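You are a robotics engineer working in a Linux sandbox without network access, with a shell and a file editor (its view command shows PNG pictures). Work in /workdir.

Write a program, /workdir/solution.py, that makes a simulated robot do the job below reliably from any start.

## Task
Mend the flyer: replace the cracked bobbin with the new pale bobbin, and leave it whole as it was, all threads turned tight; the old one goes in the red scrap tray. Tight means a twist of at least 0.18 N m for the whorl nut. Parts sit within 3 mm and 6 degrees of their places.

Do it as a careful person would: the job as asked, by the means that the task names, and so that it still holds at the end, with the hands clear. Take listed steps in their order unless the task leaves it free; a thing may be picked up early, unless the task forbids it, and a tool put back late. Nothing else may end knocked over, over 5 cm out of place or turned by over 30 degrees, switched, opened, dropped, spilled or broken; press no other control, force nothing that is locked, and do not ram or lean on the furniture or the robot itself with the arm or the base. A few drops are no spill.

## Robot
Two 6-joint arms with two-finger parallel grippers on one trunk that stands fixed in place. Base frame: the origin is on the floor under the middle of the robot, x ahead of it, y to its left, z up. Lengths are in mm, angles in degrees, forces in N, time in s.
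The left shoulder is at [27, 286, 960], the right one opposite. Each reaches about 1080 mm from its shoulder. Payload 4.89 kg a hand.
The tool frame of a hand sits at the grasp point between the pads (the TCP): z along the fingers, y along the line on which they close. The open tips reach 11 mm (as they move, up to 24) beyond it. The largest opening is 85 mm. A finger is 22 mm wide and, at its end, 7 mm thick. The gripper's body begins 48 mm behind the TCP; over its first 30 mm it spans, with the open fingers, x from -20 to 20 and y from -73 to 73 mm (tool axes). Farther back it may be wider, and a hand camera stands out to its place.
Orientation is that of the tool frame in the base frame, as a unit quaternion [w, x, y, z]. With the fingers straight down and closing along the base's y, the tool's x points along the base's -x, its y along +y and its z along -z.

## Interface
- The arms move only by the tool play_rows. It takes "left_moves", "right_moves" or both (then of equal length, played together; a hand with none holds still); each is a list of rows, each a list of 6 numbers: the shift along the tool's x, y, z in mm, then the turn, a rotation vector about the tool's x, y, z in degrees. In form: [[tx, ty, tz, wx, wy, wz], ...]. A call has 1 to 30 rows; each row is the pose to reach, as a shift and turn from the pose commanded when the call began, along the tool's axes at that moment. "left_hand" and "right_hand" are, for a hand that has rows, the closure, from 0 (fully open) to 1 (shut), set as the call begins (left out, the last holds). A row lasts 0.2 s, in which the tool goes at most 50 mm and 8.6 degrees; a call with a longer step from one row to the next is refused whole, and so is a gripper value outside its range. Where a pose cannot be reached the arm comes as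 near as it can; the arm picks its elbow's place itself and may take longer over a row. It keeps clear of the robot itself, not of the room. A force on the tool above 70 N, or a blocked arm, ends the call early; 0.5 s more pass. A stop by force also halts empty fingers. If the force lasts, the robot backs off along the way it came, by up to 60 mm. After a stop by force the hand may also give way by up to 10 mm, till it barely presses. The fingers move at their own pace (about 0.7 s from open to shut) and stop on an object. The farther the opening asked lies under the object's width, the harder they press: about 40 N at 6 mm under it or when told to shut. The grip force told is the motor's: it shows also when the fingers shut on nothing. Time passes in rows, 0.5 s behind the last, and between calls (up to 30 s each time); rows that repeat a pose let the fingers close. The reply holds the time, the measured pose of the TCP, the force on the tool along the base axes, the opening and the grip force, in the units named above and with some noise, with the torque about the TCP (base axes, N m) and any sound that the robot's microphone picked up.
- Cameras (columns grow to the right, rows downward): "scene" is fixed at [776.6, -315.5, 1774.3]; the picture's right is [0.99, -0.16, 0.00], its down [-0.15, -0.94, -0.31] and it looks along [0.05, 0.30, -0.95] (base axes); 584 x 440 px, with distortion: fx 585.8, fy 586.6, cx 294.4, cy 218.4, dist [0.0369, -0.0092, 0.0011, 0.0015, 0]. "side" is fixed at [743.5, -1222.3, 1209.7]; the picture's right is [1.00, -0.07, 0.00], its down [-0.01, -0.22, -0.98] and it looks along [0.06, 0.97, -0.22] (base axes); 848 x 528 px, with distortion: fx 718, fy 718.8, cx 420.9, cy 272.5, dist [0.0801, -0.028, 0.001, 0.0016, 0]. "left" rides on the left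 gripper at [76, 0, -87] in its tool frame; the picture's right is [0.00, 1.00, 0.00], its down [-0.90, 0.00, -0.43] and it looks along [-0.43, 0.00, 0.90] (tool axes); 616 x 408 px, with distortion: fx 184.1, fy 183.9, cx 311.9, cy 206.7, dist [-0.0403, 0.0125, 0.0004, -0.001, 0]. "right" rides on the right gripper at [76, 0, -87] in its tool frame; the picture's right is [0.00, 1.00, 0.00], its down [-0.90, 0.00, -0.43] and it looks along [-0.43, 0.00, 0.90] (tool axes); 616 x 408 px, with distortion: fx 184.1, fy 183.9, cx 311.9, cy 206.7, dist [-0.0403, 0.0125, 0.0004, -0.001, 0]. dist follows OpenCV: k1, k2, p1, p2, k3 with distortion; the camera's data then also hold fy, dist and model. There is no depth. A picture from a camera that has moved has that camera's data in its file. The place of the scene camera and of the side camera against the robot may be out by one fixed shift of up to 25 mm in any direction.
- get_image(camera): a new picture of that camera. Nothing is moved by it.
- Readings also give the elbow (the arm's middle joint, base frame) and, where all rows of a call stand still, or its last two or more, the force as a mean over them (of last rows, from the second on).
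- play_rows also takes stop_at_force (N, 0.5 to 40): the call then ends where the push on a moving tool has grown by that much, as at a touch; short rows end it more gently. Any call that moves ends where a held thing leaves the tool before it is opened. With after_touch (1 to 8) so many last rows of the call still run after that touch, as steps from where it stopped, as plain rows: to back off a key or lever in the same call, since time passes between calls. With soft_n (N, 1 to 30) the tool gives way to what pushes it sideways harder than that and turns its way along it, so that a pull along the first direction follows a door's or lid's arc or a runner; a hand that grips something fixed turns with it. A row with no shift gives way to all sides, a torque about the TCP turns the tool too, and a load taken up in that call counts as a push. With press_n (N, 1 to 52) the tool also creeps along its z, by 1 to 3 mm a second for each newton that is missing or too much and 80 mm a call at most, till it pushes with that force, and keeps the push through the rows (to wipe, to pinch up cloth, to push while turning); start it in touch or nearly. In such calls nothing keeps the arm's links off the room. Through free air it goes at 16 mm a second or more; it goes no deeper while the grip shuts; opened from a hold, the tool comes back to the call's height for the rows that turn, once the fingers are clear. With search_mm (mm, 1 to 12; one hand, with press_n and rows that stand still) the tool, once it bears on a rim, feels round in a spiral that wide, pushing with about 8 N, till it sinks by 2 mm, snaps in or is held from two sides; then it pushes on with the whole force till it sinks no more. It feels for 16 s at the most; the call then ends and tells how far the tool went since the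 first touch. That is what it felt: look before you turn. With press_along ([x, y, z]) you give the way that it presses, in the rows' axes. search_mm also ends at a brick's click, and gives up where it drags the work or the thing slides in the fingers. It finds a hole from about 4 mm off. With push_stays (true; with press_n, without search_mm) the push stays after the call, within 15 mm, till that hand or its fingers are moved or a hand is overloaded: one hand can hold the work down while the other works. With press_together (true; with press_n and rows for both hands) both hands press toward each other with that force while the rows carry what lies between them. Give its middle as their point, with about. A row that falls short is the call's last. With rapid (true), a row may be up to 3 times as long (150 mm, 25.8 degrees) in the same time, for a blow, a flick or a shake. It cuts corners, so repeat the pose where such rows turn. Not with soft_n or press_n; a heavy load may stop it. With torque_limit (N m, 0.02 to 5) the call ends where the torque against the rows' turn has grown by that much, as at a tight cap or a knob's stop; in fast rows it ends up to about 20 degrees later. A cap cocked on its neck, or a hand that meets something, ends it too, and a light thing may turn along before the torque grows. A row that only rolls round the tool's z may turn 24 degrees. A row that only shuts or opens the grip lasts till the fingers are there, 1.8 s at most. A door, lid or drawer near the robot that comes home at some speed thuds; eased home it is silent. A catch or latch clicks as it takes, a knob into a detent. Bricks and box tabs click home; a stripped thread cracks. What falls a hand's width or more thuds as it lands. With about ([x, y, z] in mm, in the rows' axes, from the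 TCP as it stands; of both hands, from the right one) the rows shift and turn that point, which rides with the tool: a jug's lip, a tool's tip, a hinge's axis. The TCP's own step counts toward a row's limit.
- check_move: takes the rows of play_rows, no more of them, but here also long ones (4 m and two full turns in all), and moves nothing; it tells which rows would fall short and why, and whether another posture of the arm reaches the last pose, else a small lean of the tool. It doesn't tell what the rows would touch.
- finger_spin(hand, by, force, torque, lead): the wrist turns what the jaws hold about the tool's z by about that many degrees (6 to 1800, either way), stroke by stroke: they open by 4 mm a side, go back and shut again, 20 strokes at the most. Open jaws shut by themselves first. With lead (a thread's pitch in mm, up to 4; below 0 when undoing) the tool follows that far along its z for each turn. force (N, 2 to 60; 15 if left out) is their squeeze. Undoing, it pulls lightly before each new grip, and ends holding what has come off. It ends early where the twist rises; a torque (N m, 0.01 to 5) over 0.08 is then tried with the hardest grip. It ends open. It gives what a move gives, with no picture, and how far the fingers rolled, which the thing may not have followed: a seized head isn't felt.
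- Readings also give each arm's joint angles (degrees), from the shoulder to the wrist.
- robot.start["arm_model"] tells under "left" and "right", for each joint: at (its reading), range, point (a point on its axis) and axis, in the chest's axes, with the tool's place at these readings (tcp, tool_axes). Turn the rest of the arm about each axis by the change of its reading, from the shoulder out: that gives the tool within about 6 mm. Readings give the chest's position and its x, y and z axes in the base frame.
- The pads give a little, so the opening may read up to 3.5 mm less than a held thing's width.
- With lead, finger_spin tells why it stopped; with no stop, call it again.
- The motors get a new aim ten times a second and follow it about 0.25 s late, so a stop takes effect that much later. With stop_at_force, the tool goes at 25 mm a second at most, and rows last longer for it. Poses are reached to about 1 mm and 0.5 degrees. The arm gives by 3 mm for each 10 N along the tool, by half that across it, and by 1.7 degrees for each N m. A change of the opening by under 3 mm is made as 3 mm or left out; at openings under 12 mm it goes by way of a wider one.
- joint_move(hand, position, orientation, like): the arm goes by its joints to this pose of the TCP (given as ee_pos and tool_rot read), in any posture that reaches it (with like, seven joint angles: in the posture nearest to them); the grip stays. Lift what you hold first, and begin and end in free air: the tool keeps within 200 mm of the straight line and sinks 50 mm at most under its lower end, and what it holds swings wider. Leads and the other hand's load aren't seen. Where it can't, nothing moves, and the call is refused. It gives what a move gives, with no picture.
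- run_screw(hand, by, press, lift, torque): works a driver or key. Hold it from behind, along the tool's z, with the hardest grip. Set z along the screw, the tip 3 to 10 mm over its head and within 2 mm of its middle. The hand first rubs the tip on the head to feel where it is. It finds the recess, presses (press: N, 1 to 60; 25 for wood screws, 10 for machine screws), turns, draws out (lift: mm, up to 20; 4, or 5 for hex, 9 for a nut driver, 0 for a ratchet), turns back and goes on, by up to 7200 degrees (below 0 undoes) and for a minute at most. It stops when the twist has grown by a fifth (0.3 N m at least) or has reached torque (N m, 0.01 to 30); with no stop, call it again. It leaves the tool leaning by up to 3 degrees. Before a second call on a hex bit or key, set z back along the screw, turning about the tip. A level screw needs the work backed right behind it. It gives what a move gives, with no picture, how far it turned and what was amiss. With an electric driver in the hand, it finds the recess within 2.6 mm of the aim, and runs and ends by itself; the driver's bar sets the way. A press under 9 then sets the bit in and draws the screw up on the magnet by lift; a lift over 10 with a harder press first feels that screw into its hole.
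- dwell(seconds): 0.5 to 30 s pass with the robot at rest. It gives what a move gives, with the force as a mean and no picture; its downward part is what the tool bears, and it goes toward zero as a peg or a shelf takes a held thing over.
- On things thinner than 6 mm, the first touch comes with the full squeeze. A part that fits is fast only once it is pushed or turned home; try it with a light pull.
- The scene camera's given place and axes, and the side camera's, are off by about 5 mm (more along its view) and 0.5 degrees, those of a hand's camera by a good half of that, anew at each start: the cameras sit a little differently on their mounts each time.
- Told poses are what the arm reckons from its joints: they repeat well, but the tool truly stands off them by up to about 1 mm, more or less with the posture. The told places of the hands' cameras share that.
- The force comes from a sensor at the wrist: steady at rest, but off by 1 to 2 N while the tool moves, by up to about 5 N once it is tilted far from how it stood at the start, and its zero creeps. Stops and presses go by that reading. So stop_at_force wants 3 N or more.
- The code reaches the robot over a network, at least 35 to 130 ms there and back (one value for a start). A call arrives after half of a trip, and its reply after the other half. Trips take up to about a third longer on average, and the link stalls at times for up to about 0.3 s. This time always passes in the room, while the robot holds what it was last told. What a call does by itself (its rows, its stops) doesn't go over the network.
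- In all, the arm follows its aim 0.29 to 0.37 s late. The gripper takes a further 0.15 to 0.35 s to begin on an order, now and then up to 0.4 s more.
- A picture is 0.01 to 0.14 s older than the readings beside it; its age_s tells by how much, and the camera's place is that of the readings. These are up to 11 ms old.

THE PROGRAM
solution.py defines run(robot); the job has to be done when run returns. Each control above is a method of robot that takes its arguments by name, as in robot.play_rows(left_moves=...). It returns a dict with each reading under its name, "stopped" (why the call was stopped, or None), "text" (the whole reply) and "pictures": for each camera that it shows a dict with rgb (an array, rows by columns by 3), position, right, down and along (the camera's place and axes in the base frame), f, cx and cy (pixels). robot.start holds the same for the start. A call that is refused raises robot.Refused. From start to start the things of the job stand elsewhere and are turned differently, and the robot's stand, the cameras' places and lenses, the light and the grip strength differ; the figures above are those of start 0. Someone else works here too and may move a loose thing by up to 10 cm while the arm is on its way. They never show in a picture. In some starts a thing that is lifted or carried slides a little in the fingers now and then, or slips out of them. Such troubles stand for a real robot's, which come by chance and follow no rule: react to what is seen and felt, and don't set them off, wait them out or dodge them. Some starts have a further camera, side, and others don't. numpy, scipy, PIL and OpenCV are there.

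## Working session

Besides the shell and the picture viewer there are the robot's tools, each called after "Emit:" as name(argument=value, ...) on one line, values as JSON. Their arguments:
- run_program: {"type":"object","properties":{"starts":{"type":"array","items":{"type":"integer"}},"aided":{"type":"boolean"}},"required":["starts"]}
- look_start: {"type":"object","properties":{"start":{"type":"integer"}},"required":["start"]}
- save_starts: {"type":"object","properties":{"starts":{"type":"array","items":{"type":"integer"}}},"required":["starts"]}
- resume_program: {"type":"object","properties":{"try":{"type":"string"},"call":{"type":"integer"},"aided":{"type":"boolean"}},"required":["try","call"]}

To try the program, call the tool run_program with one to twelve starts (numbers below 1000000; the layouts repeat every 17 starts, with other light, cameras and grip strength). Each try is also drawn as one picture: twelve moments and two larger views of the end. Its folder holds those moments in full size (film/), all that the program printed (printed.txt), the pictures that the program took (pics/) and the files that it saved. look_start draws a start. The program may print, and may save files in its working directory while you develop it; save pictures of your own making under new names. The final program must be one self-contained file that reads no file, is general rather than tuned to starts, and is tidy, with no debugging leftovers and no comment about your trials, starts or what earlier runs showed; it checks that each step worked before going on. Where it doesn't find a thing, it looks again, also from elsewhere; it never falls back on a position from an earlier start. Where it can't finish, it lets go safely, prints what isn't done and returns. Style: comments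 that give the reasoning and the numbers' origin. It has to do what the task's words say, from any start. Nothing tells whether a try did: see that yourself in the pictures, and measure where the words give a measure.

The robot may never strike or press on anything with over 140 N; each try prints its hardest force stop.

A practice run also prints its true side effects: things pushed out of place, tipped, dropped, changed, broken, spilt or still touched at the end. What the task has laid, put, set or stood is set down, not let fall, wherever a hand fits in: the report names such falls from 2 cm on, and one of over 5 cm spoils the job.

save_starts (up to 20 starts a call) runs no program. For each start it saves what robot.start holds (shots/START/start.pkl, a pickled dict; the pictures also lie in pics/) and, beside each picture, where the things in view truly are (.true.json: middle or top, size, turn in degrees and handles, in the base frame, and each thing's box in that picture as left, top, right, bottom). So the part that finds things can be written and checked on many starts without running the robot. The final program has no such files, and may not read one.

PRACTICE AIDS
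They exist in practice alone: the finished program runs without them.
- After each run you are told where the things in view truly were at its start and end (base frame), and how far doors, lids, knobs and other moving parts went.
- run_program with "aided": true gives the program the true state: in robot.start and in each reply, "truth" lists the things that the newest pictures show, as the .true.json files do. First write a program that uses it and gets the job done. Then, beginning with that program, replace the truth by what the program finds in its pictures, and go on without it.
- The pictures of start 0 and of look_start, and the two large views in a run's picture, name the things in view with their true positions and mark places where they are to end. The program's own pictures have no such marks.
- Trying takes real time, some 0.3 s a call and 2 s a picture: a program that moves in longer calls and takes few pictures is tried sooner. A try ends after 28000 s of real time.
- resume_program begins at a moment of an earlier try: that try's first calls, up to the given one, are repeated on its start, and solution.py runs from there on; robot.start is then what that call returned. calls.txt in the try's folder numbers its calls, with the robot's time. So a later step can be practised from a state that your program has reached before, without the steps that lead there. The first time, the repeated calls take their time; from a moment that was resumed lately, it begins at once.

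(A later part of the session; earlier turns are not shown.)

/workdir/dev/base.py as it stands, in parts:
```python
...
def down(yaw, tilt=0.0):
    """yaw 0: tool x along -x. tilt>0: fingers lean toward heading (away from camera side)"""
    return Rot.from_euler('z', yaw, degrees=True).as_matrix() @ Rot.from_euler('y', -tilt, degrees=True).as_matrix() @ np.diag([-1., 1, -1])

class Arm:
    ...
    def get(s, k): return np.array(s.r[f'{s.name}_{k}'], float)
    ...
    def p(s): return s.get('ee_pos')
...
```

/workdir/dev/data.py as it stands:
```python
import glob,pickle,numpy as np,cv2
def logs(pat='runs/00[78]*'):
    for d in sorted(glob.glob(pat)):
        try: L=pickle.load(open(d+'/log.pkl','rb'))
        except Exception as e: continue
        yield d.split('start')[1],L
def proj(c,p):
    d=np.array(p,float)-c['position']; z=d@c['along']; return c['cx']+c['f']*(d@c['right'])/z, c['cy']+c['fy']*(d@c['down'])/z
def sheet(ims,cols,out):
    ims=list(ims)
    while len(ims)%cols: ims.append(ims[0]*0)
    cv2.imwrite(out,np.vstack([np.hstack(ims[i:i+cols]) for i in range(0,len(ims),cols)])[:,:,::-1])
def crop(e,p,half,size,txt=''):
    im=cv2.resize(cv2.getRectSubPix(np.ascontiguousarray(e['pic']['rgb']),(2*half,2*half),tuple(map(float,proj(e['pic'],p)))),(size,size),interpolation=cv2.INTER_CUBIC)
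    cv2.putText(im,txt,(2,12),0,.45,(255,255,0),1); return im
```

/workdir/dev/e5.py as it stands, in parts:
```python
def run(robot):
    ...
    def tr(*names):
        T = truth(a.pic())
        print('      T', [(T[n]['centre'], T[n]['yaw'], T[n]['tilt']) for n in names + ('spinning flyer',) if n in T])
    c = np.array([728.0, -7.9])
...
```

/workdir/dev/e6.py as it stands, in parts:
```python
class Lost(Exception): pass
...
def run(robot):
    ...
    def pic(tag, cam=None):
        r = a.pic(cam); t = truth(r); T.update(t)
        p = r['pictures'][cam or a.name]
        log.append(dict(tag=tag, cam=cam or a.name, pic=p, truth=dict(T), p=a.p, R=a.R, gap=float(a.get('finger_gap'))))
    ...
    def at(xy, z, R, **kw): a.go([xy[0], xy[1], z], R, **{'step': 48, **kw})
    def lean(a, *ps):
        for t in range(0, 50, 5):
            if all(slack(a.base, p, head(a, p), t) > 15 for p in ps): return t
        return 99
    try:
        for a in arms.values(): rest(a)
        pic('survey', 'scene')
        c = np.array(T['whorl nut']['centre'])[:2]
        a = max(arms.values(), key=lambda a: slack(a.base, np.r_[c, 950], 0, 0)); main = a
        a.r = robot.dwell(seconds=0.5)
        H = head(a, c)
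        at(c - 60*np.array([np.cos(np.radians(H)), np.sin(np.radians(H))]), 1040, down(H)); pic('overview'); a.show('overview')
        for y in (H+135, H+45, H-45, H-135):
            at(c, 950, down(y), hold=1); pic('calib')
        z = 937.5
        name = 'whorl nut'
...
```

View /tmp/m0.png

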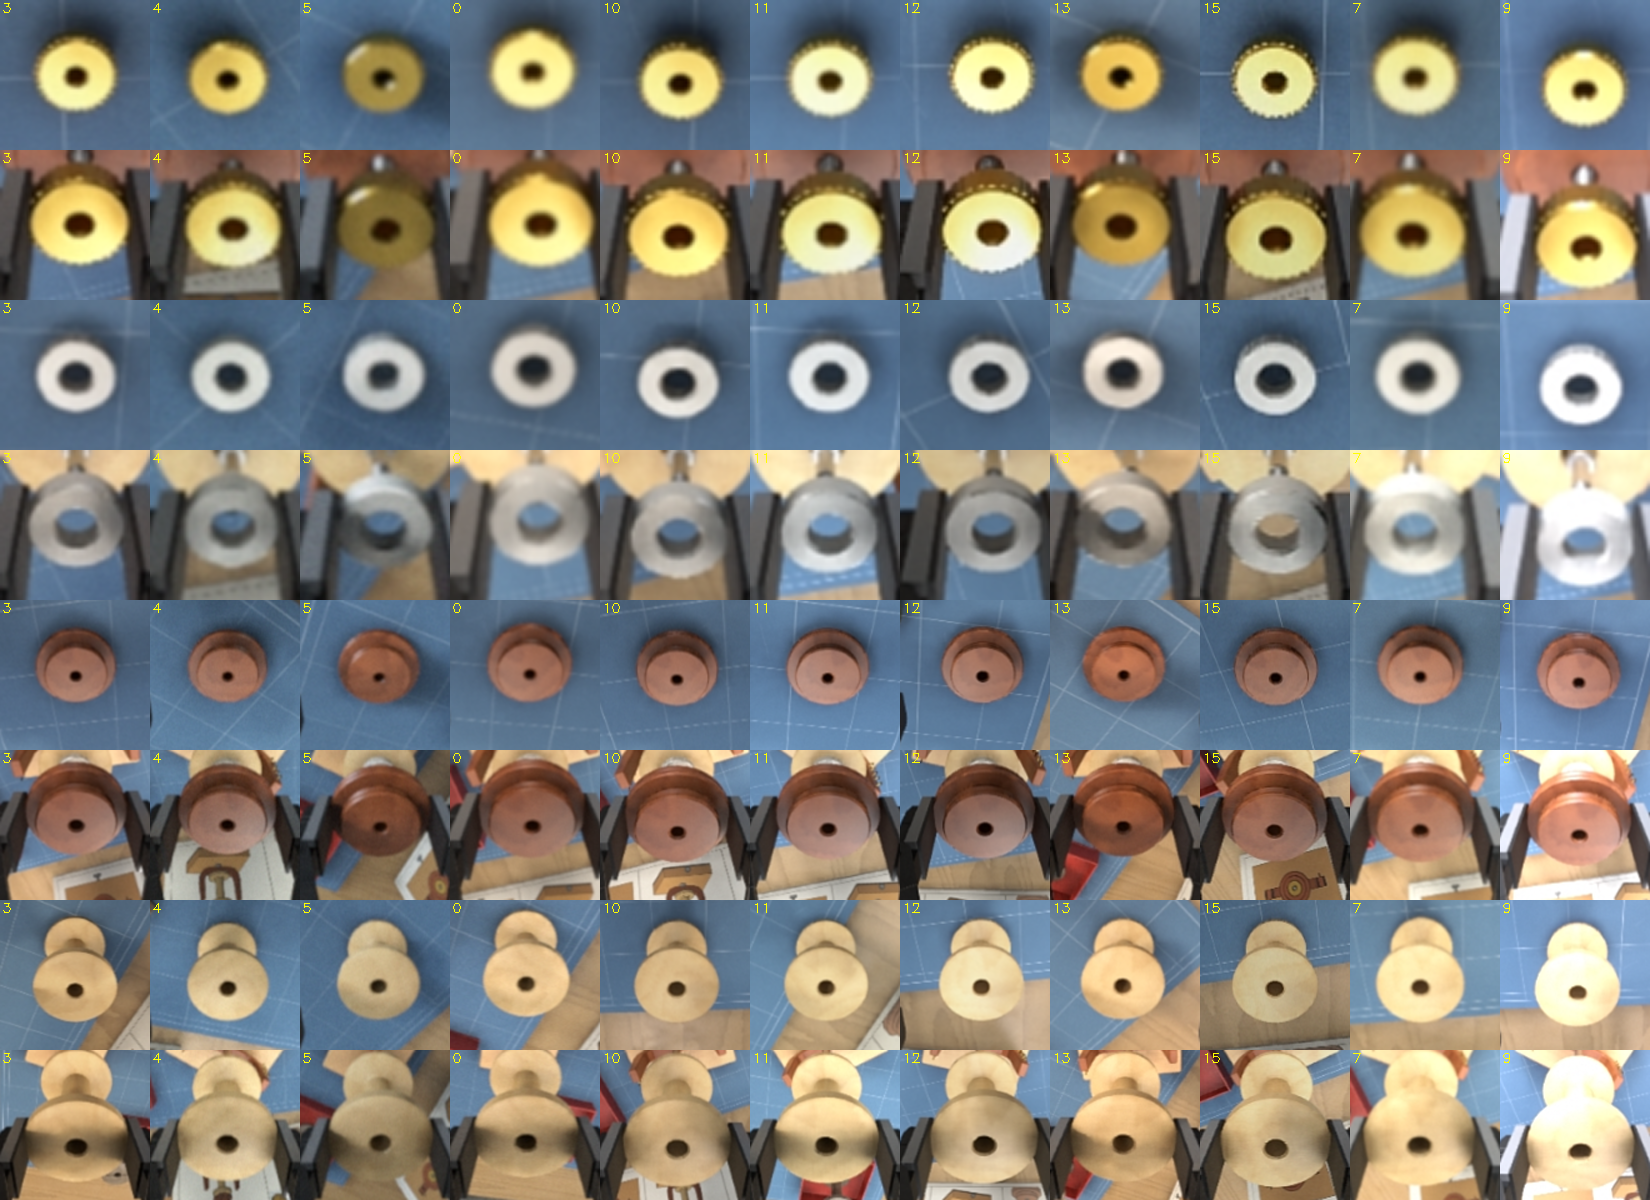

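View /tmp/m1.png

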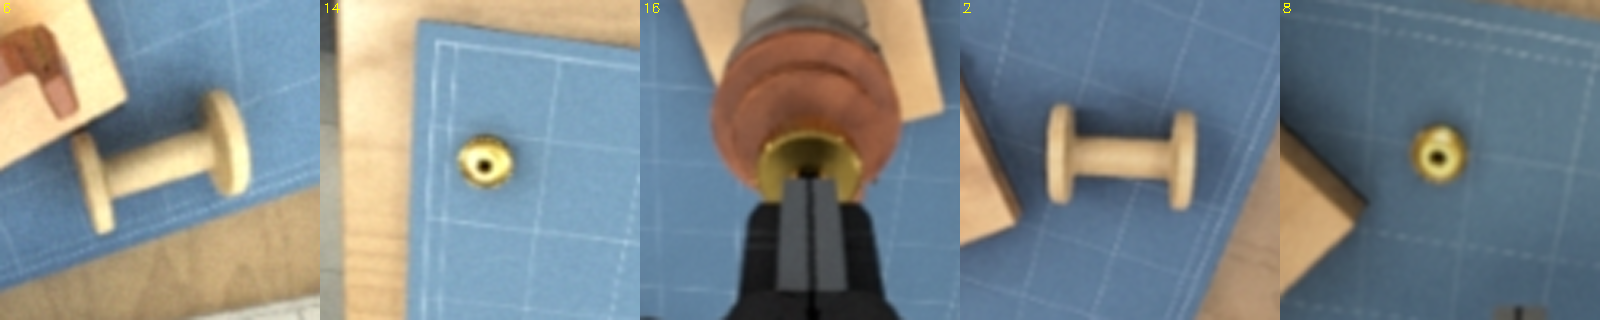

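```bash
cd /workdir; cat > dev/geo.py <<'EOF'
import sys; sys.path.insert(0,'dev')
from data import *
from scipy.optimize import least_squares
from scipy.spatial.transform import Rotation as Rot
np.set_printoptions(suppress=True,precision=2,linewidth=200)
class V:
    def __init__(s,pic):
        s.c=pic; s.A=np.array([pic['right'],pic['down'],pic['along']]); s.im=cv2.GaussianBlur(pic['rgb'].astype(np.float32),(0,0),.6)
    def pr(s,P,m):
        q=(P-s.c['position'])@s.A.T-m[:3]; q=q@Rot.from_rotvec(m[3:6],degrees=True).as_matrix()
        x,y=q[...,0]/q[...,2],q[...,1]/q[...,2]; k1,k2,p1,p2,k3=s.c['dist']; r=x*x+y*y; g=1+r*(k1+r*k2)
        return np.stack([s.c['cx']+s.c['f']*(x*g+2*p1*x*y+p2*(r+2*x*x)), s.c['cy']+s.c['fy']*(y*g+p1*(r+2*y*y)+2*p2*x*y)],-1)
    def at(s,uv): 
        u=uv.astype(np.float32); return cv2.remap(s.im,u[...,0],u[...,1],cv2.INTER_CUBIC)
    def snap(s,P,T,m,w):
        a=s.pr(P,m); t=s.pr(P+T*.1,m)-a; n=np.c_[-t[:,1],t[:,0]]/np.linalg.norm(t,axis=1)[:,None]
        o=np.arange(-w-.75,w+.76,.25); C=s.at(a[:,None]+o[:,None]*n[:,None]); g=np.linalg.norm(C[:,4:]-C[:,:-4],axis=2); o=o[2:-2]
        i=g[:,1:-1].argmax(1)+1; r=np.arange(len(a)); ok=(g[r,i]>=g[r,i-1])&(g[r,i]>=g[r,i+1])&(g[r,i]>8)
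        return a+o[i][:,None]*n,n*ok[:,None]
def ring(c,r,z,a0=0,a1=360,n=40):
    a=np.radians(np.linspace(a0,a1,n,endpoint=False)); return np.c_[c[0]+r*np.cos(a),c[1]+r*np.sin(a),0*a+z],np.c_[-np.sin(a),np.cos(a),0*a]
def rect(c,yaw,a,b,z):
    u=np.array([np.cos(np.radians(yaw)),np.sin(np.radians(yaw)),0]);v=np.array([-u[1],u[0],0]);o=np.r_[c[:2],z];t=np.linspace(-.9,.9,25)[:,None]
    return np.vstack([o+a*u+t*b*v,o-a*u+t*b*v,o+b*v+t*a*u,o-b*v+t*a*u]),np.repeat([v,v,u,u],25,0)
def fit(views,model,x0,sig,ws):
    x=np.array(x0,float)
    for w in ws:
        S=[v.snap(*model(x,v),x[:6],w) for v in views]
        f=lambda y:np.concatenate([((v.pr(model(y,v)[0],y[:6])-e)*n).sum(1) for v,(e,n) in zip(views,S)]+[(y-x0)/sig*.3])
        r=least_squares(f,x,loss='cauchy',f_scale=max(.4,w/3)); x=r.x
    return x,np.median(np.abs(r.fun[r.fun!=0]))
cat=lambda *a:(np.vstack([b[0] for b in a]),np.vstack([b[1] for b in a]))
if __name__=='__main__':
  M={}
  for s,L in logs():
    E=[e for e in L if e['tag']=='calib']; T=E[0]['truth']; c=T['whorl nut']['centre']
    def model(x,v):
        return cat(rect(x[6:8],x[8],75+x[10],55+x[10],x[9]),ring(x[6:8],x[11],924.5))
    vs=[V(e['pic']) for e in E]
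    x0=np.r_[np.zeros(6),c[:2],T['spinning flyer']['yaw'],776,0,12.8]
    x,r=fit(vs,model,x0,np.array([3,3,3,.3,.3,.3,5,5,3,1,.01,.01]),[7,5,3])
    x,r=fit(vs,model,x,np.array([3,3,3,.3,.3,.3,5,5,3,5,1,.01]),[2,1.5,1.5])
    print(s,x[:6],x[6:9]-x0[6:9],x[9:],round(r,2)); M[s]=x
  pickle.dump(M,open('/tmp/M.pkl','wb'))
EOF
python3 dev/geo.py
```

```text
3 [-1.38 -1.84 -7.8  -0.78  0.34  0.08] [-0.21  0.03  0.74] [775.28   1.19  12.79] 0.23
4 [ -1.44  -2.   -10.12  -0.36   0.04   0.11] [-0.2   0.26 -0.41] [774.42   1.06  12.78] 0.23
5 [-3.03  4.36 -0.91  1.36  0.04  0.4 ] [-0.5  -0.26 -0.36] [764.69   2.54  12.8 ] 0.26
6 [ 2.71  0.2  11.49  1.33  0.18 -0.13] [ 0.39  0.17 -0.13] [765.25   1.47  11.62] 0.25
0 [-3.84  0.99 -0.26 -0.3   0.24  0.26] [ 0.34  0.52 -0.36] [772.88   1.85  12.79] 0.24
10 [-1.22 -4.18 -4.48 -0.67 -0.06 -0.01] [0.56 0.23 0.05] [771.85   1.98  12.78] 0.24
11 [-1.93  0.23  3.43  0.03 -0.01 -0.22] [-0.08 -0.09  0.38] [773.4   -0.24  11.87] 0.19
12 [-4.3   3.28  4.99  1.04 -0.26 -0.08] [ 0.13 -0.57  0.11] [768.36   0.51  11.62] 0.22
13 [ 1.85 -1.72 -4.19 -0.83 -0.11 -0.07] [ 0.41  1.5  -0.87] [776.88   0.64  12.79] 0.23
14 [-1.68  1.64  7.45  0.79 -0.17 -0.05] [1.27 0.23 0.4 ] [771.9    0.61  12.8 ] 0.24
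15 [ 0.1  -3.35 -2.96 -0.73 -0.24 -0.27] [-0.51 -0.05  0.44] [771.76   2.11  12.77] 0.25
16 [-2.4  -4.14 -5.51 -0.81  0.23  0.01] [-0.97  0.04 -0.15] [774.63   1.33  12.78] 0.22
2 [ -0.43  -3.17 -12.17  -1.25  -0.16  -0.05] [ 0.01  0.06 -0.33] [774.38   1.54  12.78] 0.23
7 [0.82 3.44 7.08 0.8  0.3  0.1 ] [ 0.21 -0.5   0.11] [769.99   1.4   12.79] 0.23
8 [ 0.7   5.21 -0.53  0.85 -0.15  0.36] [-0.02 -0.82 -0.2 ] [771.63   0.59  12.8 ] 0.23
9 [-2.51  0.17  2.57  1.14  0.04  0.05] [ 0.34 -0.3   0.18] [768.43   1.52  12.79] 0.24
```

```bash
cd /workdir; python3 - <<'EOF'
import sys; sys.path.insert(0,'dev')
from data import *
ims=[]
for s,L in logs():
    if s not in('5','15','9'): continue
    for e in L:
        if e['tag']=='calib': ims.append(crop(e,[*e['truth']['whorl nut']['centre'][:2],840],75,400,s))
sheet(ims,4,'/tmp/m0.png')
EOF
```

```text
(no output)
```

View /tmp/m0.png

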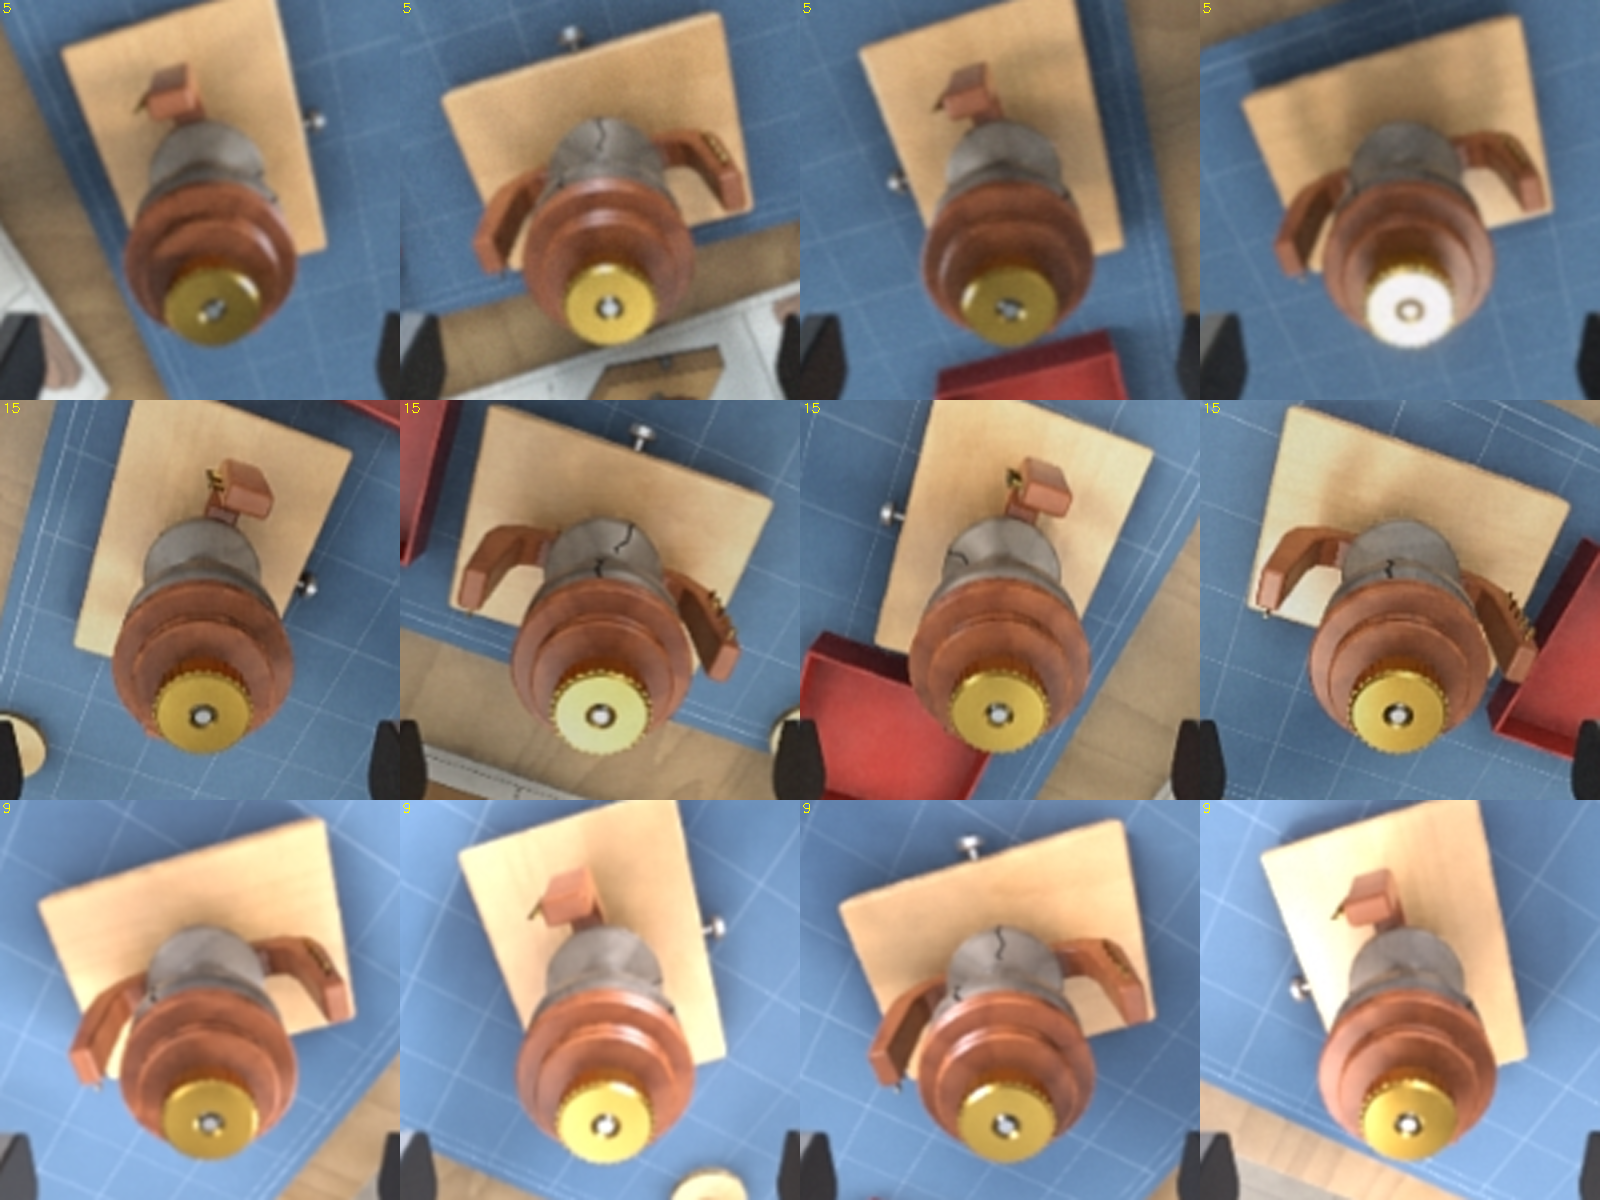

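```bash
cd /workdir; cat > dev/col.py <<'EOF'
import sys; sys.path.insert(0,'dev')
from geo import *
from collections import defaultdict
S=defaultdict(list)
def blue(rgb):
    f=cv2.blur(rgb,(5,5)).astype(np.float32)+5; m=(f[...,2]>1.25*f[...,0])&(f[...,2]>1.03*f[...,1])&(f[...,1]>50)
    n,lab,st,_=cv2.connectedComponentsWithStats(m.astype(np.uint8)); k=1+st[1:,4].argmax()
    return np.median(f[lab==k],0)-5
def feat(c): 
    l=np.log(np.asarray(c,float)+5); return np.stack([l[...,0]-l[...,1],l[...,1]-l[...,2],l[...,1]],-1)
for s,L in logs():
    print(s,end=' ')
    for e in L:
        if e['tag'] in('survey','overview'): print(e['cam'],feat(blue(e['pic']['rgb'])),end=' ')
    B=np.array([feat(blue(e['pic']['rgb'])) for e in L if e['cam']==L[1]['cam']]); print('sd',B.std(0))
    for e in L:
        v=V(e['pic']); b=feat(blue(e['pic']['rgb'])); T=e['truth']; m=np.zeros(6)
        def add(k,P): S[k].append(np.median(feat(v.at(v.pr(P,m)[None])[0]),0)-b)
        k=e['tag'].split(':')
        if k[0] in('high','hover'):
            t=T[k[1]]; add(k[1],ring(t['centre'],t['size'][0]*.33,t['foot_top_z'][1])[0])
        if k[0] in('overview',):
            add('tray',ring(T['red scrap tray']['top'],20,752)[0]); 
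        if k[0]=='calib':
            add('nut on',ring(T['whorl nut']['centre'],8,925)[0])
            add('base',rect(T['whorl nut']['centre'],T['spinning flyer']['yaw'],65,45,773)[0])
for k,v in S.items(): v=np.array(v); print(f'{k:16s}',len(v),np.percentile(v,[0,10,50,90,100],axis=0).T.round(2).tolist())
EOF
python3 dev/col.py
```

```text
3 scene [-0.22 -0.17  5.14] right [-0.23 -0.18  4.93] sd [0.01 0.01 0.1 ]
4 scene [-0.29 -0.24  4.95] right [-0.29 -0.2   4.89] sd [0.01 0.01 0.06]
5 scene [-0.33 -0.21  4.89] left [-0.28 -0.22  4.9 ] sd [0.01 0.01 0.05]
6 scene [-0.28 -0.19  4.84] right [-0.27 -0.17  5.06] sd [0.   0.01 0.09]
0 scene [-0.22 -0.15  5.13] right [-0.23 -0.18  4.93] sd [0.01 0.01 0.08]
10 scene [-0.27 -0.19  4.92] right [-0.24 -0.18  4.91] sd [0.   0.01 0.09]
11 scene [-0.24 -0.19  5.02] right [-0.28 -0.22  4.94] sd [0.01 0.01 0.09]
12 scene [-0.27 -0.18  5.09] right [-0.26 -0.2   5.04] sd [0.01 0.01 0.1 ]
13 scene [-0.24 -0.17  4.8 ] left [-0.21 -0.16  4.99] sd [0.01 0.01 0.06]
14 scene [-0.31 -0.18  4.98] left [-0.25 -0.14  4.98] sd [0.01 0.   0.06]
15 scene [-0.23 -0.15  4.97] right [-0.27 -0.19  4.84] sd [0.01 0.01 0.07]
16 scene [-0.22 -0.18  4.98] left [-0.27 -0.19  4.98] sd [0.   0.   0.03]
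2 scene [-0.22 -0.22  4.85] left [-0.24 -0.2   4.91] sd [0.01 0.   0.04]
7 scene [-0.26 -0.17  4.95] right [-0.24 -0.15  5.01] sd [0.01 0.01 0.08]
8 scene [-0.22 -0.13  4.89] right [-0.24 -0.12  4.69] sd [0.01 0.01 0.11]
9 scene [-0.28 -0.26  4.78] right [-0.23 -0.22  5.07] sd [0.01 0.01 0.09]
tray             16 [[0.38, 1.02, 1.11, 1.19, 1.2], [0.23, 0.26, 0.28, 0.32, 0.33], [-1.12, -0.58, -0.47, -0.43, -0.43]]
nut on           64 [[0.2, 0.28, 0.43, 0.48, 0.5], [0.15, 0.6, 0.89, 0.97, 1.0], [-0.28, -0.16, 0.16, 0.53, 0.69]]
base             64 [[0.36, 0.42, 0.45, 0.47, 0.51], [0.43, 0.45, 0.47, 0.49, 0.55], [0.11, 0.17, 0.27, 0.32, 0.35]]
grooved whorl    42 [[0.52, 0.57, 0.62, 0.68, 0.75], [0.32, 0.35, 0.4, 0.46, 0.5], [-0.34, -0.27, -0.12, -0.05, -0.01]]
nylon spacer     41 [[0.21, 0.22, 0.25, 0.28, 0.29], [0.15, 0.17, 0.21, 0.23, 0.25], [0.28, 0.33, 0.49, 0.6, 0.62]]
cracked bobbin   15 [[0.32, 0.33, 0.35, 0.35, 0.36], [0.28, 0.28, 0.29, 0.31, 0.32], [-0.12, -0.1, -0.05, -0.01, 0.04]]
pale bobbin      32 [[0.22, 0.28, 0.36, 0.41, 0.42], [0.25, 0.39, 0.45, 0.49, 0.51], [0.33, 0.36, 0.45, 0.51, 0.58]]
whorl nut        26 [[0.22, 0.25, 0.27, 0.4, 0.43], [0.42, 0.48, 0.6, 0.84, 0.91], [0.21, 0.28, 0.5, 0.63, 0.73]]
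```

```bash
mkdir -p /workdir/src; cd /workdir; cat > src/a_vision.py <<'EOF'
"""Mend the spinning flyer: swap its cracked bobbin for the pale one.

The flyer stands on a wooden block with its spindle upright. The leaflet beside it gives the
stack, from below: bobbin, nylon spacer, grooved whorl (wide step down), whorl nut (collar down).
One hand unscrews the nut, parks nut, whorl and spacer on the work board, stands the cracked
bobbin in the scrap tray, builds the stack up again and tightens the nut by the wrist's torque.
The other hand only helps with a part that has rolled out of reach or landed upside down.

Things are found by fitting their known outlines to the edges in the pictures.
Lengths are in mm, angles in degrees, forces in N and torques in N m; places are in the base frame.
"""
from dataclasses import dataclass
from functools import cached_property
from itertools import product

import cv2
import numpy as np
from scipy.optimize import least_squares
from scipy.spatial.transform import Rotation

UP = np.array([0.0, 0.0, 1.0])

# The workplace. Sizes are (length, width, height).
BOARD_SIZE = (700.0, 340.0, 8.0)
BLOCK_SIZE = (150.0, 110.0, 27.0)       # the flyer's wooden block; the spindle is at its middle
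TRAY_SIZE = (128.0, 128.0, 30.0)
TRAY_FLOOR = 4.0
WORK_HEIGHT = 748.0                     # the board on a 740 mm table: a guess until it is touched
SPINDLE_TIP = 177.0                     # above the board

# Colours, as ranges of log(red / green), log(green / blue) and log(brightness / the board's),
# after the camera's cast is taken out by the board's blue. White is (0, 0).
BOARD_TINT = np.array([-0.25, -0.19])
BLUE = ((-0.60, -0.12), (-0.40, -0.06), (-1.2, 0.45))
WOOD = ((0.08, 0.30), (0.20, 0.42), (-0.25, 0.7))
RED = ((0.60, 2.00), (-0.10, 0.30), (-2.5, 0.1))


class Stuck(Exception):
    """The job cannot go on; the text says why."""


# ------------------------------------------------------------------------------------ geometry

def unit(vectors):
    return vectors / np.maximum(np.linalg.norm(vectors, axis=-1, keepdims=True), 1e-9)


def bearing(degrees):
    """The level unit vector that points this many degrees left of the base's x."""
    return np.array([np.cos(np.radians(degrees)), np.sin(np.radians(degrees)), 0.0])


def azimuth(vector):
    return float(np.degrees(np.arctan2(vector[1], vector[0])))


def apart(a, b):
    """Level distance."""
    return np.linalg.norm(np.asarray(a)[..., :2] - np.asarray(b)[..., :2], axis=-1)


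def at_height(point, z):
    return np.array([point[0], point[1], z], float)


def square_grid(half, step):
    ticks = np.arange(-(half // step), half // step + 1) * step
    return np.stack(np.meshgrid(ticks, ticks, [0.0]), axis=-1)[:, :, 0]


@dataclass
class Box:
    """An upright box, by the middle of its top face."""
    top: np.ndarray
    yaw: float
    size: tuple

    @property
    def axes(self):
        return np.array([bearing(self.yaw), bearing(self.yaw + 90), UP])

    def inset(self, points):
        """How far points lie inside the outline, seen from above (below 0: outside)."""
        local = np.abs((points - self.top) @ self.axes[:2].T)
        return (np.array(self.size[:2]) / 2 - local).min(axis=-1)

    def distance(self, points):
        """Signed distance of points from the box."""
        half = np.array(self.size) / 2
        beyond = np.abs((points - self.top + half[2] * UP) @ self.axes.T) - half
        return np.linalg.norm(np.maximum(beyond, 0), axis=-1) + np.minimum(beyond.max(axis=-1), 0)

    def outline(self):
        """Points and tangents along the edges of the top face."""
        along = np.linspace(-0.9, 0.9, 25)[:, None]
        a, b = self.axes[:2] * np.array(self.size[:2])[:, None] / 2
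        points = np.vstack([a + along * b, along * b - a, b + along * a, along * a - b])
        return self.top + points, np.repeat(unit(np.array([b, a])), 2 * len(along), axis=0)


@dataclass
class Pose:
    """Where a round part is: its middle, and its axis from foot to top."""
    centre: np.ndarray
    axis: np.ndarray

    @property
    def lean(self):
        return float(np.degrees(np.arccos(np.clip(self.axis[2], -1, 1))))


@dataclass(frozen=True)
class Part:
    """A turned part with a bore. Heights along its axis count from its middle."""
    name: str
    steps: tuple        # (from, to, radius) of each cylinder, from the foot up
    bore: float         # radius
    colour: tuple
    seat: float         # height of its middle above the board when it is on the spindle
    rim: float          # height of the middle of the rim that the fingers take
    reversible: bool    # both ends are alike

    @property
    def half(self):
        return self.steps[-1][1]

    @property
    def radius(self):
        return max(radius for _, _, radius in self.steps)

    def depth_below(self, axis):
        """How far its lowest point lies under its middle."""
        level = np.sqrt(max(0.0, 1 - axis[2] ** 2))
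        return max(r * level - z * axis[2] for low, high, r in self.steps for z in (low, high))

    def distance(self, pose, points):
        """Signed distance of points from the part (a little short off its corners)."""
        offset = points - pose.centre
        z = offset @ pose.axis
        r = np.sqrt(np.maximum((offset ** 2).sum(axis=-1) - z ** 2, 0))
        return np.min([np.maximum(r - radius, np.maximum(low - z, z - high))
                       for low, high, radius in self.steps], axis=0)

    def hides(self, pose, points, eye):
        """Which of the points the part hides from the eye."""
        way = np.arange(1.5, np.linalg.norm(points - pose.centre, axis=1).max() + 50, 1.5)
        rays = points[:, None] + way[:, None] * unit(eye - points)[:, None]
        return (self.distance(pose, rays) < -0.3).any(axis=1)

    def circles(self, pose, eye, rings, count=32):
        """Points and tangents of the circles (height, radius) about the axis."""
        side = unit(np.cross(pose.axis, eye - pose.centre))
        angles = np.linspace(0, 2 * np.pi, count, endpoint=False)[:, None]
        radial = np.cos(angles) * np.cross(side, pose.axis) + np.sin(angles) * side
        points = np.vstack([pose.centre + z * pose.axis + r * radial for z, r in rings])
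        return points, np.tile(np.cross(pose.axis, radial), (len(rings), 1))

    def outline(self, pose, eye):
        """Points and tangents of all that draws an edge: mouths of the bore, corners, flanks."""
        rings = [(-self.half, self.bore), (self.half, self.bore)]
        radii = [0] + [radius for _, _, radius in self.steps] + [0]
        for (low, high, radius), below, above in zip(self.steps, radii, radii[2:]):
            rings += [(z, radius) for z, next_to in ((low, below), (high, above)) if radius > next_to]
        points, tangents = self.circles(pose, eye, rings)
        across = np.cross(pose.axis, eye - pose.centre)
        side, front = unit(across), unit(np.cross(across, pose.axis))
        flanks = []
        for (low, high, radius), sign in product(self.steps, (-1, 1)):
            cos = min(1.0, radius / max(np.linalg.norm(across), 1e-9))
            radial = cos * front + sign * np.sqrt(1 - cos ** 2) * side
            flanks += [pose.centre + z * pose.axis + radius * radial
                       for z in np.arange(low + 1.5, high, 3.0)]
        return np.vstack([points, flanks]), np.vstack([tangents, [pose.axis] * len(flanks)])

    def skin(self, pose, eye):
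        """Points of the surface that show its colour to the eye, away from the outline."""
        sight = unit(eye - pose.centre)
        patches = []
        if abs(sight @ pose.axis) > 0.4:
            end = -1 if sight @ pose.axis > 0 else 0
            z = np.sign(sight @ pose.axis) * self.half
            patches.append(self.circles(pose, eye, [(z, (self.steps[end][2] + self.bore) / 2)], 16)[0])
        if abs(sight @ pose.axis) < 0.7:
            rings = [(z, r) for low, high, r in self.steps for z in np.arange(low + 3, high - 1, 3.0)]
            patches.append(self.circles(pose, eye, rings, 1)[0])
        return np.vstack(patches)

    def resting_axes(self):
        """The ways in which it can lie on a level surface."""
        lying = [bearing(a) for a in range(0, 180 if self.reversible else 360, 12)]
        return [UP] + ([] if self.reversible else [-UP]) + lying


BOBBIN_STEPS = ((-40, -31.5, 28), (-31.5, 31.5, 11), (31.5, 40, 28))
OLD_BOBBIN = Part("cracked bobbin", BOBBIN_STEPS, 5.7,
                  ((0.02, 0.18), (0.02, 0.17), (-1.0, 0.25)), 96.0, 35.5, True)
NEW_BOBBIN = Part("pale bobbin", BOBBIN_STEPS, 5.7,
                  ((-0.03, 0.23), (0.05, 0.40), (0.1, 0.9)), 96.0, 35.5, True)
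SPACER = Part("nylon spacer", ((-4, 4, 13),), 6.0,
              ((-0.09, 0.07), (-0.07, 0.09), (-0.2, 1.0)), 140.0, 0.0, True)
WHORL = Part("grooved whorl", ((-9, 0, 28), (0, 9, 21)), 3.8,
             ((0.26, 0.65), (0.12, 0.42), (-1.0, 0.25)), 154.0, -4.5, False)
NUT = Part("whorl nut", ((-7, -3, 8), (-3, 7, 13)), 3.8,
           ((-0.04, 0.30), (0.20, 1.10), (-0.9, 0.9)), 170.0, 2.0, False)


# -------------------------------------------------------------------------------------- seeing

def finger_reach(gap):
    """How far the fingertips stand beyond the TCP; they swing forward as they close."""
    return float(np.interp(gap, [0, 26, 40, 56, 70, 85], [23.8, 23.6, 22.4, 19.7, 16.2, 10.8]))


def finger_corners(gap, sign):
    """Corners of one finger in the tool frame: of its pad, and of the links behind the pad."""
    tip, inner = finger_reach(gap), gap / 2
    pad = product((-11, 11), (inner, inner + 7), (tip, tip - 38))
    links = [(x * side, y, z) for side in (-1, 1) for x, y, z in (
        (11, inner + 8, tip - 12), (13, inner + 22, tip - 40), (13, inner, tip - 38),
        (20, max(inner + 31, 62), -55), (20, 73, -78), (20, 10, -78))]
    return [np.array(list(corners)) * (1, sign, 1) for corners in (pad, links)]


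class View:
    """A picture with its camera. mount corrects the told place (mm) and axes (degrees)."""
    DIRECTIONS = 8      # edges are told apart by their direction, in so many classes

    def __init__(self, picture, mount=np.zeros(6)):
        self.picture, self.mount = picture, mount
        self.axes = np.array([picture["right"], picture["down"], picture["along"]], float)
        self.eye = picture["position"] + mount[:3] @ self.axes
        self.image = cv2.GaussianBlur(np.asarray(picture["rgb"], np.float32), (0, 0), 0.6)
        self.open = np.zeros(self.image.shape[:2], np.uint8)     # 1 where the room shows
        self.open[2:-2, 2:-2] = 1

    def mask_gripper(self, position, rotation, gap):
        body = np.array(list(product((-20, 20), (-40, 40), (-48, -78))))
        for corners in [body] + finger_corners(gap, 1) + finger_corners(gap, -1):
            hull = cv2.convexHull(self.project(position + corners @ rotation.T).round().astype(np.int32))
            cv2.fillConvexPoly(self.open, hull, 0)
            cv2.polylines(self.open, [hull], True, 0, 3)

    def project(self, points, mount=None):
        mount = self.mount if mount is None else mount
        seen = (points - self.picture["position"]) @ self.axes.T - mount[:3]
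        seen = seen @ Rotation.from_rotvec(mount[3:], degrees=True).as_matrix()
        depth = np.maximum(seen[..., 2], 1.0)
        x, y = np.clip(seen[..., 0] / depth, -3, 3), np.clip(seen[..., 1] / depth, -3, 3)
        k1, k2, p1, p2, k3 = self.picture.get("dist", np.zeros(5))
        r2 = np.minimum(x * x + y * y, 5.0)     # the lens model holds only within the picture
        gain = 1 + r2 * (k1 + r2 * (k2 + r2 * k3))
        u = x * gain + 2 * p1 * x * y + p2 * (r2 + 2 * x * x)
        v = y * gain + p1 * (r2 + 2 * y * y) + 2 * p2 * x * y
        return np.stack([self.picture["cx"] + self.picture["f"] * u,
                         self.picture["cy"] + self.picture.get("fy", self.picture["f"]) * v], axis=-1)

    def pixel_size(self, point):
        return max((point - self.eye) @ self.axes[2], 50.0) / self.picture["f"]

    def read(self, layer, pixels):
        """Nearest values of a layer, which may be finer than the picture."""
        scale = layer.shape[0] / self.open.shape[0]
        index = ((pixels + 0.5) * scale).astype(int)
        return layer[index[..., 1].clip(0, layer.shape[0] - 1), index[..., 0].clip(0, layer.shape[1] - 1)]

    @cached_property
    def tint(self):
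        """Each pixel in the terms of the colour ranges. The largest blue patch is the board."""
        red, green, blue = np.log(self.image + 5).transpose(2, 0, 1)
        tint = np.dstack([red - green, green - blue, green])
        smooth = cv2.blur(tint, (5, 5))
        bluish = (smooth[..., 0] + smooth[..., 1] < -0.27) & (smooth[..., 1] < -0.05) & (green > 4)
        count, labels, stats, _ = cv2.connectedComponentsWithStats(bluish.astype(np.uint8))
        if count < 2:
            return tint - (0, 0, np.median(green))
        board = labels == 1 + stats[1:, cv2.CC_STAT_AREA].argmax()
        return tint - np.median(smooth[board], axis=0) + (*BOARD_TINT, 0)

    def likeness(self, colour):
        """1 where a pixel has the colour, fading to 0 outside its ranges."""
        low, high = np.array(colour).T
        beyond = np.maximum(0, np.maximum(low - self.tint, self.tint - high)) / (0.04, 0.04, 0.15)
        return np.exp(-0.5 * (beyond ** 2).sum(axis=-1)).astype(np.float32)

    @cached_property
    def edge_distance(self):
        """Pixels to the nearest edge of each direction, on a grid of half pixels."""
        fine = cv2.resize(self.image, None, fx=2, fy=2, interpolation=cv2.INTER_CUBIC)
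        dx, dy = cv2.Sobel(fine, cv2.CV_32F, 1, 0), cv2.Sobel(fine, cv2.CV_32F, 0, 1)
        channel = (dx ** 2 + dy ** 2).argmax(axis=2)[..., None]
        dx, dy = (np.take_along_axis(d, channel, 2)[..., 0] for d in (dx, dy))
        # Sobel gives 4 for one grey level a pixel here; the grain stays under 4 levels.
        edges = cv2.Canny(dx.astype(np.int16), dy.astype(np.int16), 16, 28, L2gradient=True) > 0
        direction = np.arctan2(dy, dx) / np.pi
        layers = []
        for k in range(self.DIRECTIONS):
            alike = np.abs((direction - k / self.DIRECTIONS + 0.5) % 1 - 0.5) < 1.1 / self.DIRECTIONS
            layers.append(cv2.distanceTransform((~(edges & alike)).astype(np.uint8), cv2.DIST_L2, 3))
        return np.array(layers) / 2

    def normals(self, points, tangents, mount=None):
        along = unit(self.project(points + 0.1 * tangents, mount) - self.project(points, mount))
        return np.column_stack([-along[:, 1], along[:, 0]])

    def edge_match(self, points, tangents, shifts, slack):
        """For each shift of an outline, the share of it within about slack pixels of an edge."""
        normals = self.normals(points, tangents)
        classes = np.round(np.arctan2(normals[:, 1], normals[:, 0]) / np.pi * self.DIRECTIONS)
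        pixels = self.project(shifts[:, None] + points)
        misses = np.zeros(pixels.shape[:2])
        for k, layer in enumerate(self.edge_distance):
            these = classes % self.DIRECTIONS == k
            misses[:, these] = self.read(layer, pixels[:, these])
        shown = self.read(self.open, pixels)
        hits = (np.exp(-0.5 * (misses / slack) ** 2) * shown).sum(axis=1)
        return hits / np.maximum(shown.sum(axis=1), 0.6 * len(points))

    def snap(self, points, tangents, reach, mount=None):
        """The strongest edge within reach pixels across the outline, at each of its points.

        Gives the edges' pixels and the outline's normals, which are zero where there is no edge.
        """
        pixels, normals = self.project(points, mount), self.normals(points, tangents, mount)
        offsets = np.arange(-reach - 0.75, reach + 0.8, 0.25)
        lines = (pixels[:, None] + offsets[:, None] * normals[:, None]).astype(np.float32)
        colours = cv2.remap(self.image, lines[..., 0], lines[..., 1], cv2.INTER_CUBIC)
        slope = np.linalg.norm(colours[:, 4:] - colours[:, :-4], axis=2)
        inner = slope[:, 1:-1]
        peaks = inner * (inner >= slope[:, :-2]) * (inner >= slope[:, 2:])
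        edges = pixels + offsets[3:-3][peaks.argmax(axis=1)][:, None] * normals
        found = (peaks.max(axis=1) > 6) * self.read(self.open, edges) * self.read(self.open, pixels)
        return edges, normals * found[:, None]


def fit_edges(views, model, shown, spread, reaches, mount=lambda change: None):
    """The change of a model's numbers that lays its outline on the edges in all the views.

    model(change, view) gives points and tangents, shown(change, view, points) those not hidden.
    spread is how far each number may be off; reaches are the search widths of the rounds.
    """
    change = np.zeros(len(spread))
    for reach in reaches:
        targets = []
        for view in views:
            points, tangents = model(change, view)
            edges, normals = view.snap(points, tangents, reach, mount(change))
            targets.append((view, edges, normals * shown(change, view, points)[:, None]))

        def misses(trial, targets=targets):
            across = [((view.project(model(trial, view)[0], mount(trial)) - edges) * normals).sum(axis=1)
                      for view, edges, normals in targets]
            return np.concatenate(across + [0.3 * trial / spread] * 4)

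        change = least_squares(misses, change, loss="cauchy", f_scale=max(0.4, reach / 3),
                               diff_step=None, xtol=1e-3, ftol=1e-4).x
    return change


def find_box(view, colour, size, top, radius, yaws, allowed=None):
    """The box whose top best matches a patch of the colour within radius of top, and how well."""
    step, band = 3.0, 12.0
    margin = np.hypot(size[0], size[1]) / 2 + band
    grid = top + square_grid(radius + margin, step)
    pixels = view.project(grid)
    plan = (view.read(view.likeness(colour), pixels) - 0.5) * view.read(view.open, pixels)
    usable = (apart(grid, top) <= radius) & (True if allowed is None else allowed(grid))
    best = (-np.inf, None)
    for yaw in yaws:
        inset = Box(np.zeros(3), yaw, size).inset(square_grid(margin, step))
        inside, outside = (inset > 0) & (inset < band), (inset <= 0) & (inset > -band)
        kernel = inside / inside.sum() - outside / outside.sum()
        match = np.where(usable, cv2.filter2D(plan.astype(np.float32), -1, kernel), -1)
        if match.max() > best[0]:
            best = (match.max(), Box(grid.reshape(-1, 3)[match.argmax()], yaw, size))
    return best


def match_part(view, part, pose, shifts=np.zeros((1, 3)), slack=0.8, likeness=None):
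    """How well the part's outline and colour agree with the view (0 to 1), for each shift."""
    likeness = view.likeness(part.colour) if likeness is None else likeness
    colour = view.read(likeness, view.project(shifts[:, None] + part.skin(pose, view.eye))).mean(axis=1)
    match = np.zeros(len(shifts))
    likely = colour > 0.25
    if likely.any():
        points, tangents = part.outline(pose, view.eye)
        shown = ~part.hides(pose, points, view.eye)
        match[likely] = view.edge_match(points[shown], tangents[shown], shifts[likely], slack)
    return match * np.minimum(1, colour / 0.7)


def fit_part(views, part, pose, free, reaches=(3, 1.5, 1.5)):
    """Refine a pose. Unless it is free (that takes two views), it keeps its height and lean."""
    across = unit(np.cross(UP, pose.axis)) if abs(pose.axis[2]) < 0.999 else bearing(0)
    swings = np.radians([across, np.cross(pose.axis, across)])

    def moved(change):
        return Pose(pose.centre + change[:3], unit(pose.axis + change[3:] @ swings))

    held = 1e-3
    swing = 10 if free or abs(pose.axis[2]) < 0.999 else held
    spread = np.array([10, 10, 10 if free else held, swing, 10 if free else held])
    return moved(fit_edges(views, lambda change, view: part.outline(moved(change), view.eye),
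                           lambda change, view, points: ~part.hides(moved(change), points, view.eye),
                           spread, reaches) * (spread > held))


def search_part(view, part, near, radius, axes, floor, count=4):
    """The likeliest poses of the part within radius of near, as (match, pose), the best first.

    floor(points) is the height of what it would lie on. The outline changes with the line of
    sight, so it is drawn anew for each tile of the area.
    """
    likeness = view.likeness(part.colour) * view.open
    tile = min(60.0, 2.0 * radius)
    tiles = near + square_grid(radius + tile / 2 - 1, tile).reshape(-1, 3)
    found = []
    for middle in tiles[apart(tiles, near) < radius + tile / 2]:
        middle = at_height(middle, floor(middle))
        step = 1.5 * view.pixel_size(middle + part.half * UP)
        shifts = square_grid((tile + step) / 2, step).reshape(-1, 3)
        shifts[:, 2] = floor(middle + shifts) - middle[2]
        for axis in axes:
            centre = middle + part.depth_below(axis) * UP
            match = match_part(view, part, Pose(centre, axis), shifts, 1.3, likeness)
            if match.max() > 0:
                found.append((match.max(), Pose(centre + shifts[match.argmax()], axis)))
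    found.sort(key=lambda entry: -entry[0])
    poses = []
    for _, pose in found:
        if len(poses) < count and not any(apart(pose.centre, other.centre) < 10
                                          and pose.axis @ other.axis > 0.8 for other in poses):
            poses.append(pose)
    poses = [fit_part([view], part, pose, False, (2, 1.5)) for pose in poses]
    return sorted(((match_part(view, part, pose, likeness=likeness)[0], pose) for pose in poses),
                  key=lambda entry: -entry[0])
EOF
cat > dev/t_geo.py <<'EOF'
import sys,time; sys.path[:0]=['dev','src']
from data import logs,sheet,pickle
from a_vision import *
np.set_printoptions(suppress=True,precision=2,linewidth=200)
def mk(e,m=np.zeros(6)):
    v=View(e['pic'],m)
    if e['cam']!='scene': v.mask_gripper(e['p'],e['R'],e['gap'])
    return v
def draw(v,pts,c,half,size,txt=''):
    u=v.project(np.array(c,float)); k=size/(2*half)
    rgb=np.ascontiguousarray(v.picture['rgb']).copy(); rgb[v.open==0]=rgb[v.open==0]//2+np.uint8([0,60,0])
    im=cv2.resize(cv2.getRectSubPix(rgb,(2*half,2*half),tuple(map(float,u))),(size,size),interpolation=cv2.INTER_CUBIC)
    for q in (v.project(pts)-u)*k+size/2-.5: cv2.circle(im,tuple(int(round(x)) for x in q),1,(0,255,0),-1)
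    cv2.putText(im,txt,(2,12),0,.45,(255,255,0),1); return im
PARTS={p.name:p for p in (OLD_BOBBIN,NEW_BOBBIN,SPACER,WHORL,NUT)}
if __name__=='__main__':
  M={};ims=[]
  for s,L in logs():
    E=[e for e in L if e['tag'] in('calib','overview')]; T=E[0]['truth']; c=np.array(T['whorl nut']['centre']); yaw=T['spinning flyer']['yaw']
    vs=[mk(e) for e in E]
    def things(x): return [(p,Pose(at_height(c,748+p.seat)+np.r_[x[6:8],0]+(np.r_[x[9:11],0] if p is WHORL else 0),UP)) for p in (NUT,WHORL,OLD_BOBBIN)]
    def model(x,v):
        o=[Box(at_height(c,775+x[11])+np.r_[x[6:8],0],yaw+x[8],BLOCK_SIZE).outline()]+[p.outline(q,v.eye) for p,q in things(x)[:2]]
        return np.vstack([a for a,b in o]),np.vstack([b for a,b in o])
    def shown(x,v,P): return ~np.any([p.hides(q,P,v.eye) for p,q in things(x)],axis=0)
    t=time.time()
    x=fit_edges(vs,model,shown,np.array([3,3,3,.3,.3,.3,5,5,3,.5,.5,5]),(6,4,2.5,1.5,1.5),lambda x:x[:6])
    print(s,x,round(time.time()-t,1)); M[s]=x[:6]
    if s in('5','15','9','6'):
        for e in E[:3]:
            v=mk(e,x[:6]);P=model(x,v)[0]; ims.append(draw(v,P[shown(x,v,P)],at_height(c,860),80,480,s))
  pickle.dump(M,open('/tmp/M.pkl','wb')); sheet(ims[:6],3,'/tmp/m0.png')
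EOF
python3 dev/t_geo.py
```

```text
3 [-1.07  0.97 -3.95 -0.17  0.28  0.17 -0.17  0.1   0.6  -0.01 -0.02  1.73] 0.9
4 [-1.98  0.34 -7.2   0.11  0.23 -0.41 -0.28  0.29  0.18 -0.14  0.11  1.33] 0.9
5 [-3.37 -0.44 -4.32 -0.34  0.15  0.17 -0.62 -0.31 -0.09  0.69  0.57  3.21] 0.9
6 [ 2.67 -3.1   6.26 -0.11  0.22 -0.28  0.4   0.18 -0.03 -0.11 -0.02  1.05] 1.1
0 [-3.78  3.07  3.76  0.05  0.3   0.05  0.25  0.53 -0.22  0.    0.05  1.72] 1.0
10 [-1.42 -1.49 -0.33 -0.21  0.03 -0.14  0.58  0.36  0.19 -0.   -0.17  1.23] 0.9
11 [-2.89 -0.47 -0.14 -0.37  0.33 -0.97 -0.17 -0.03  1.16 -0.04  0.04  0.84] 0.8
12 [-4.89  0.4  -0.88 -0.14 -0.07 -0.39  0.23 -0.48  0.48 -0.27  0.03  1.05] 0.9
13 [ 1.55  1.09 -1.62 -0.17  0.04 -0.47  0.36  1.39 -0.56  0.01 -0.07  2.22] 0.9
14 [-1.78 -0.64  5.07 -0.01 -0.12 -0.17  1.19  0.22  0.54 -0.24  0.2   1.56] 0.9
15 [ 0.18  0.01  2.06 -0.06 -0.28  0.03 -0.44  0.1   0.13 -0.02 -0.17  0.82] 0.8
16 [-3.04 -1.15 -1.72 -0.2   0.44 -0.32 -1.02  0.13  0.21  0.25 -0.09  1.65] 0.8
2 [-1.45  1.53 -6.11 -0.1   0.17 -0.67 -0.28  0.02  0.4   0.26  0.03  0.69] 0.9
7 [ 1.45  1.31  5.62 -0.05  0.17  0.01  0.19 -0.46  0.19 -0.06 -0.1   1.75] 0.9
8 [ 0.35  2.89 -3.06  0.03 -0.01  0.09  0.   -0.71  0.02  0.02 -0.05  1.47] 0.9
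9 [-1.8  -4.   -0.34 -0.23 -0.22  0.68  0.27 -0.42 -0.44  0.19 -0.1   2.02] 0.9
```

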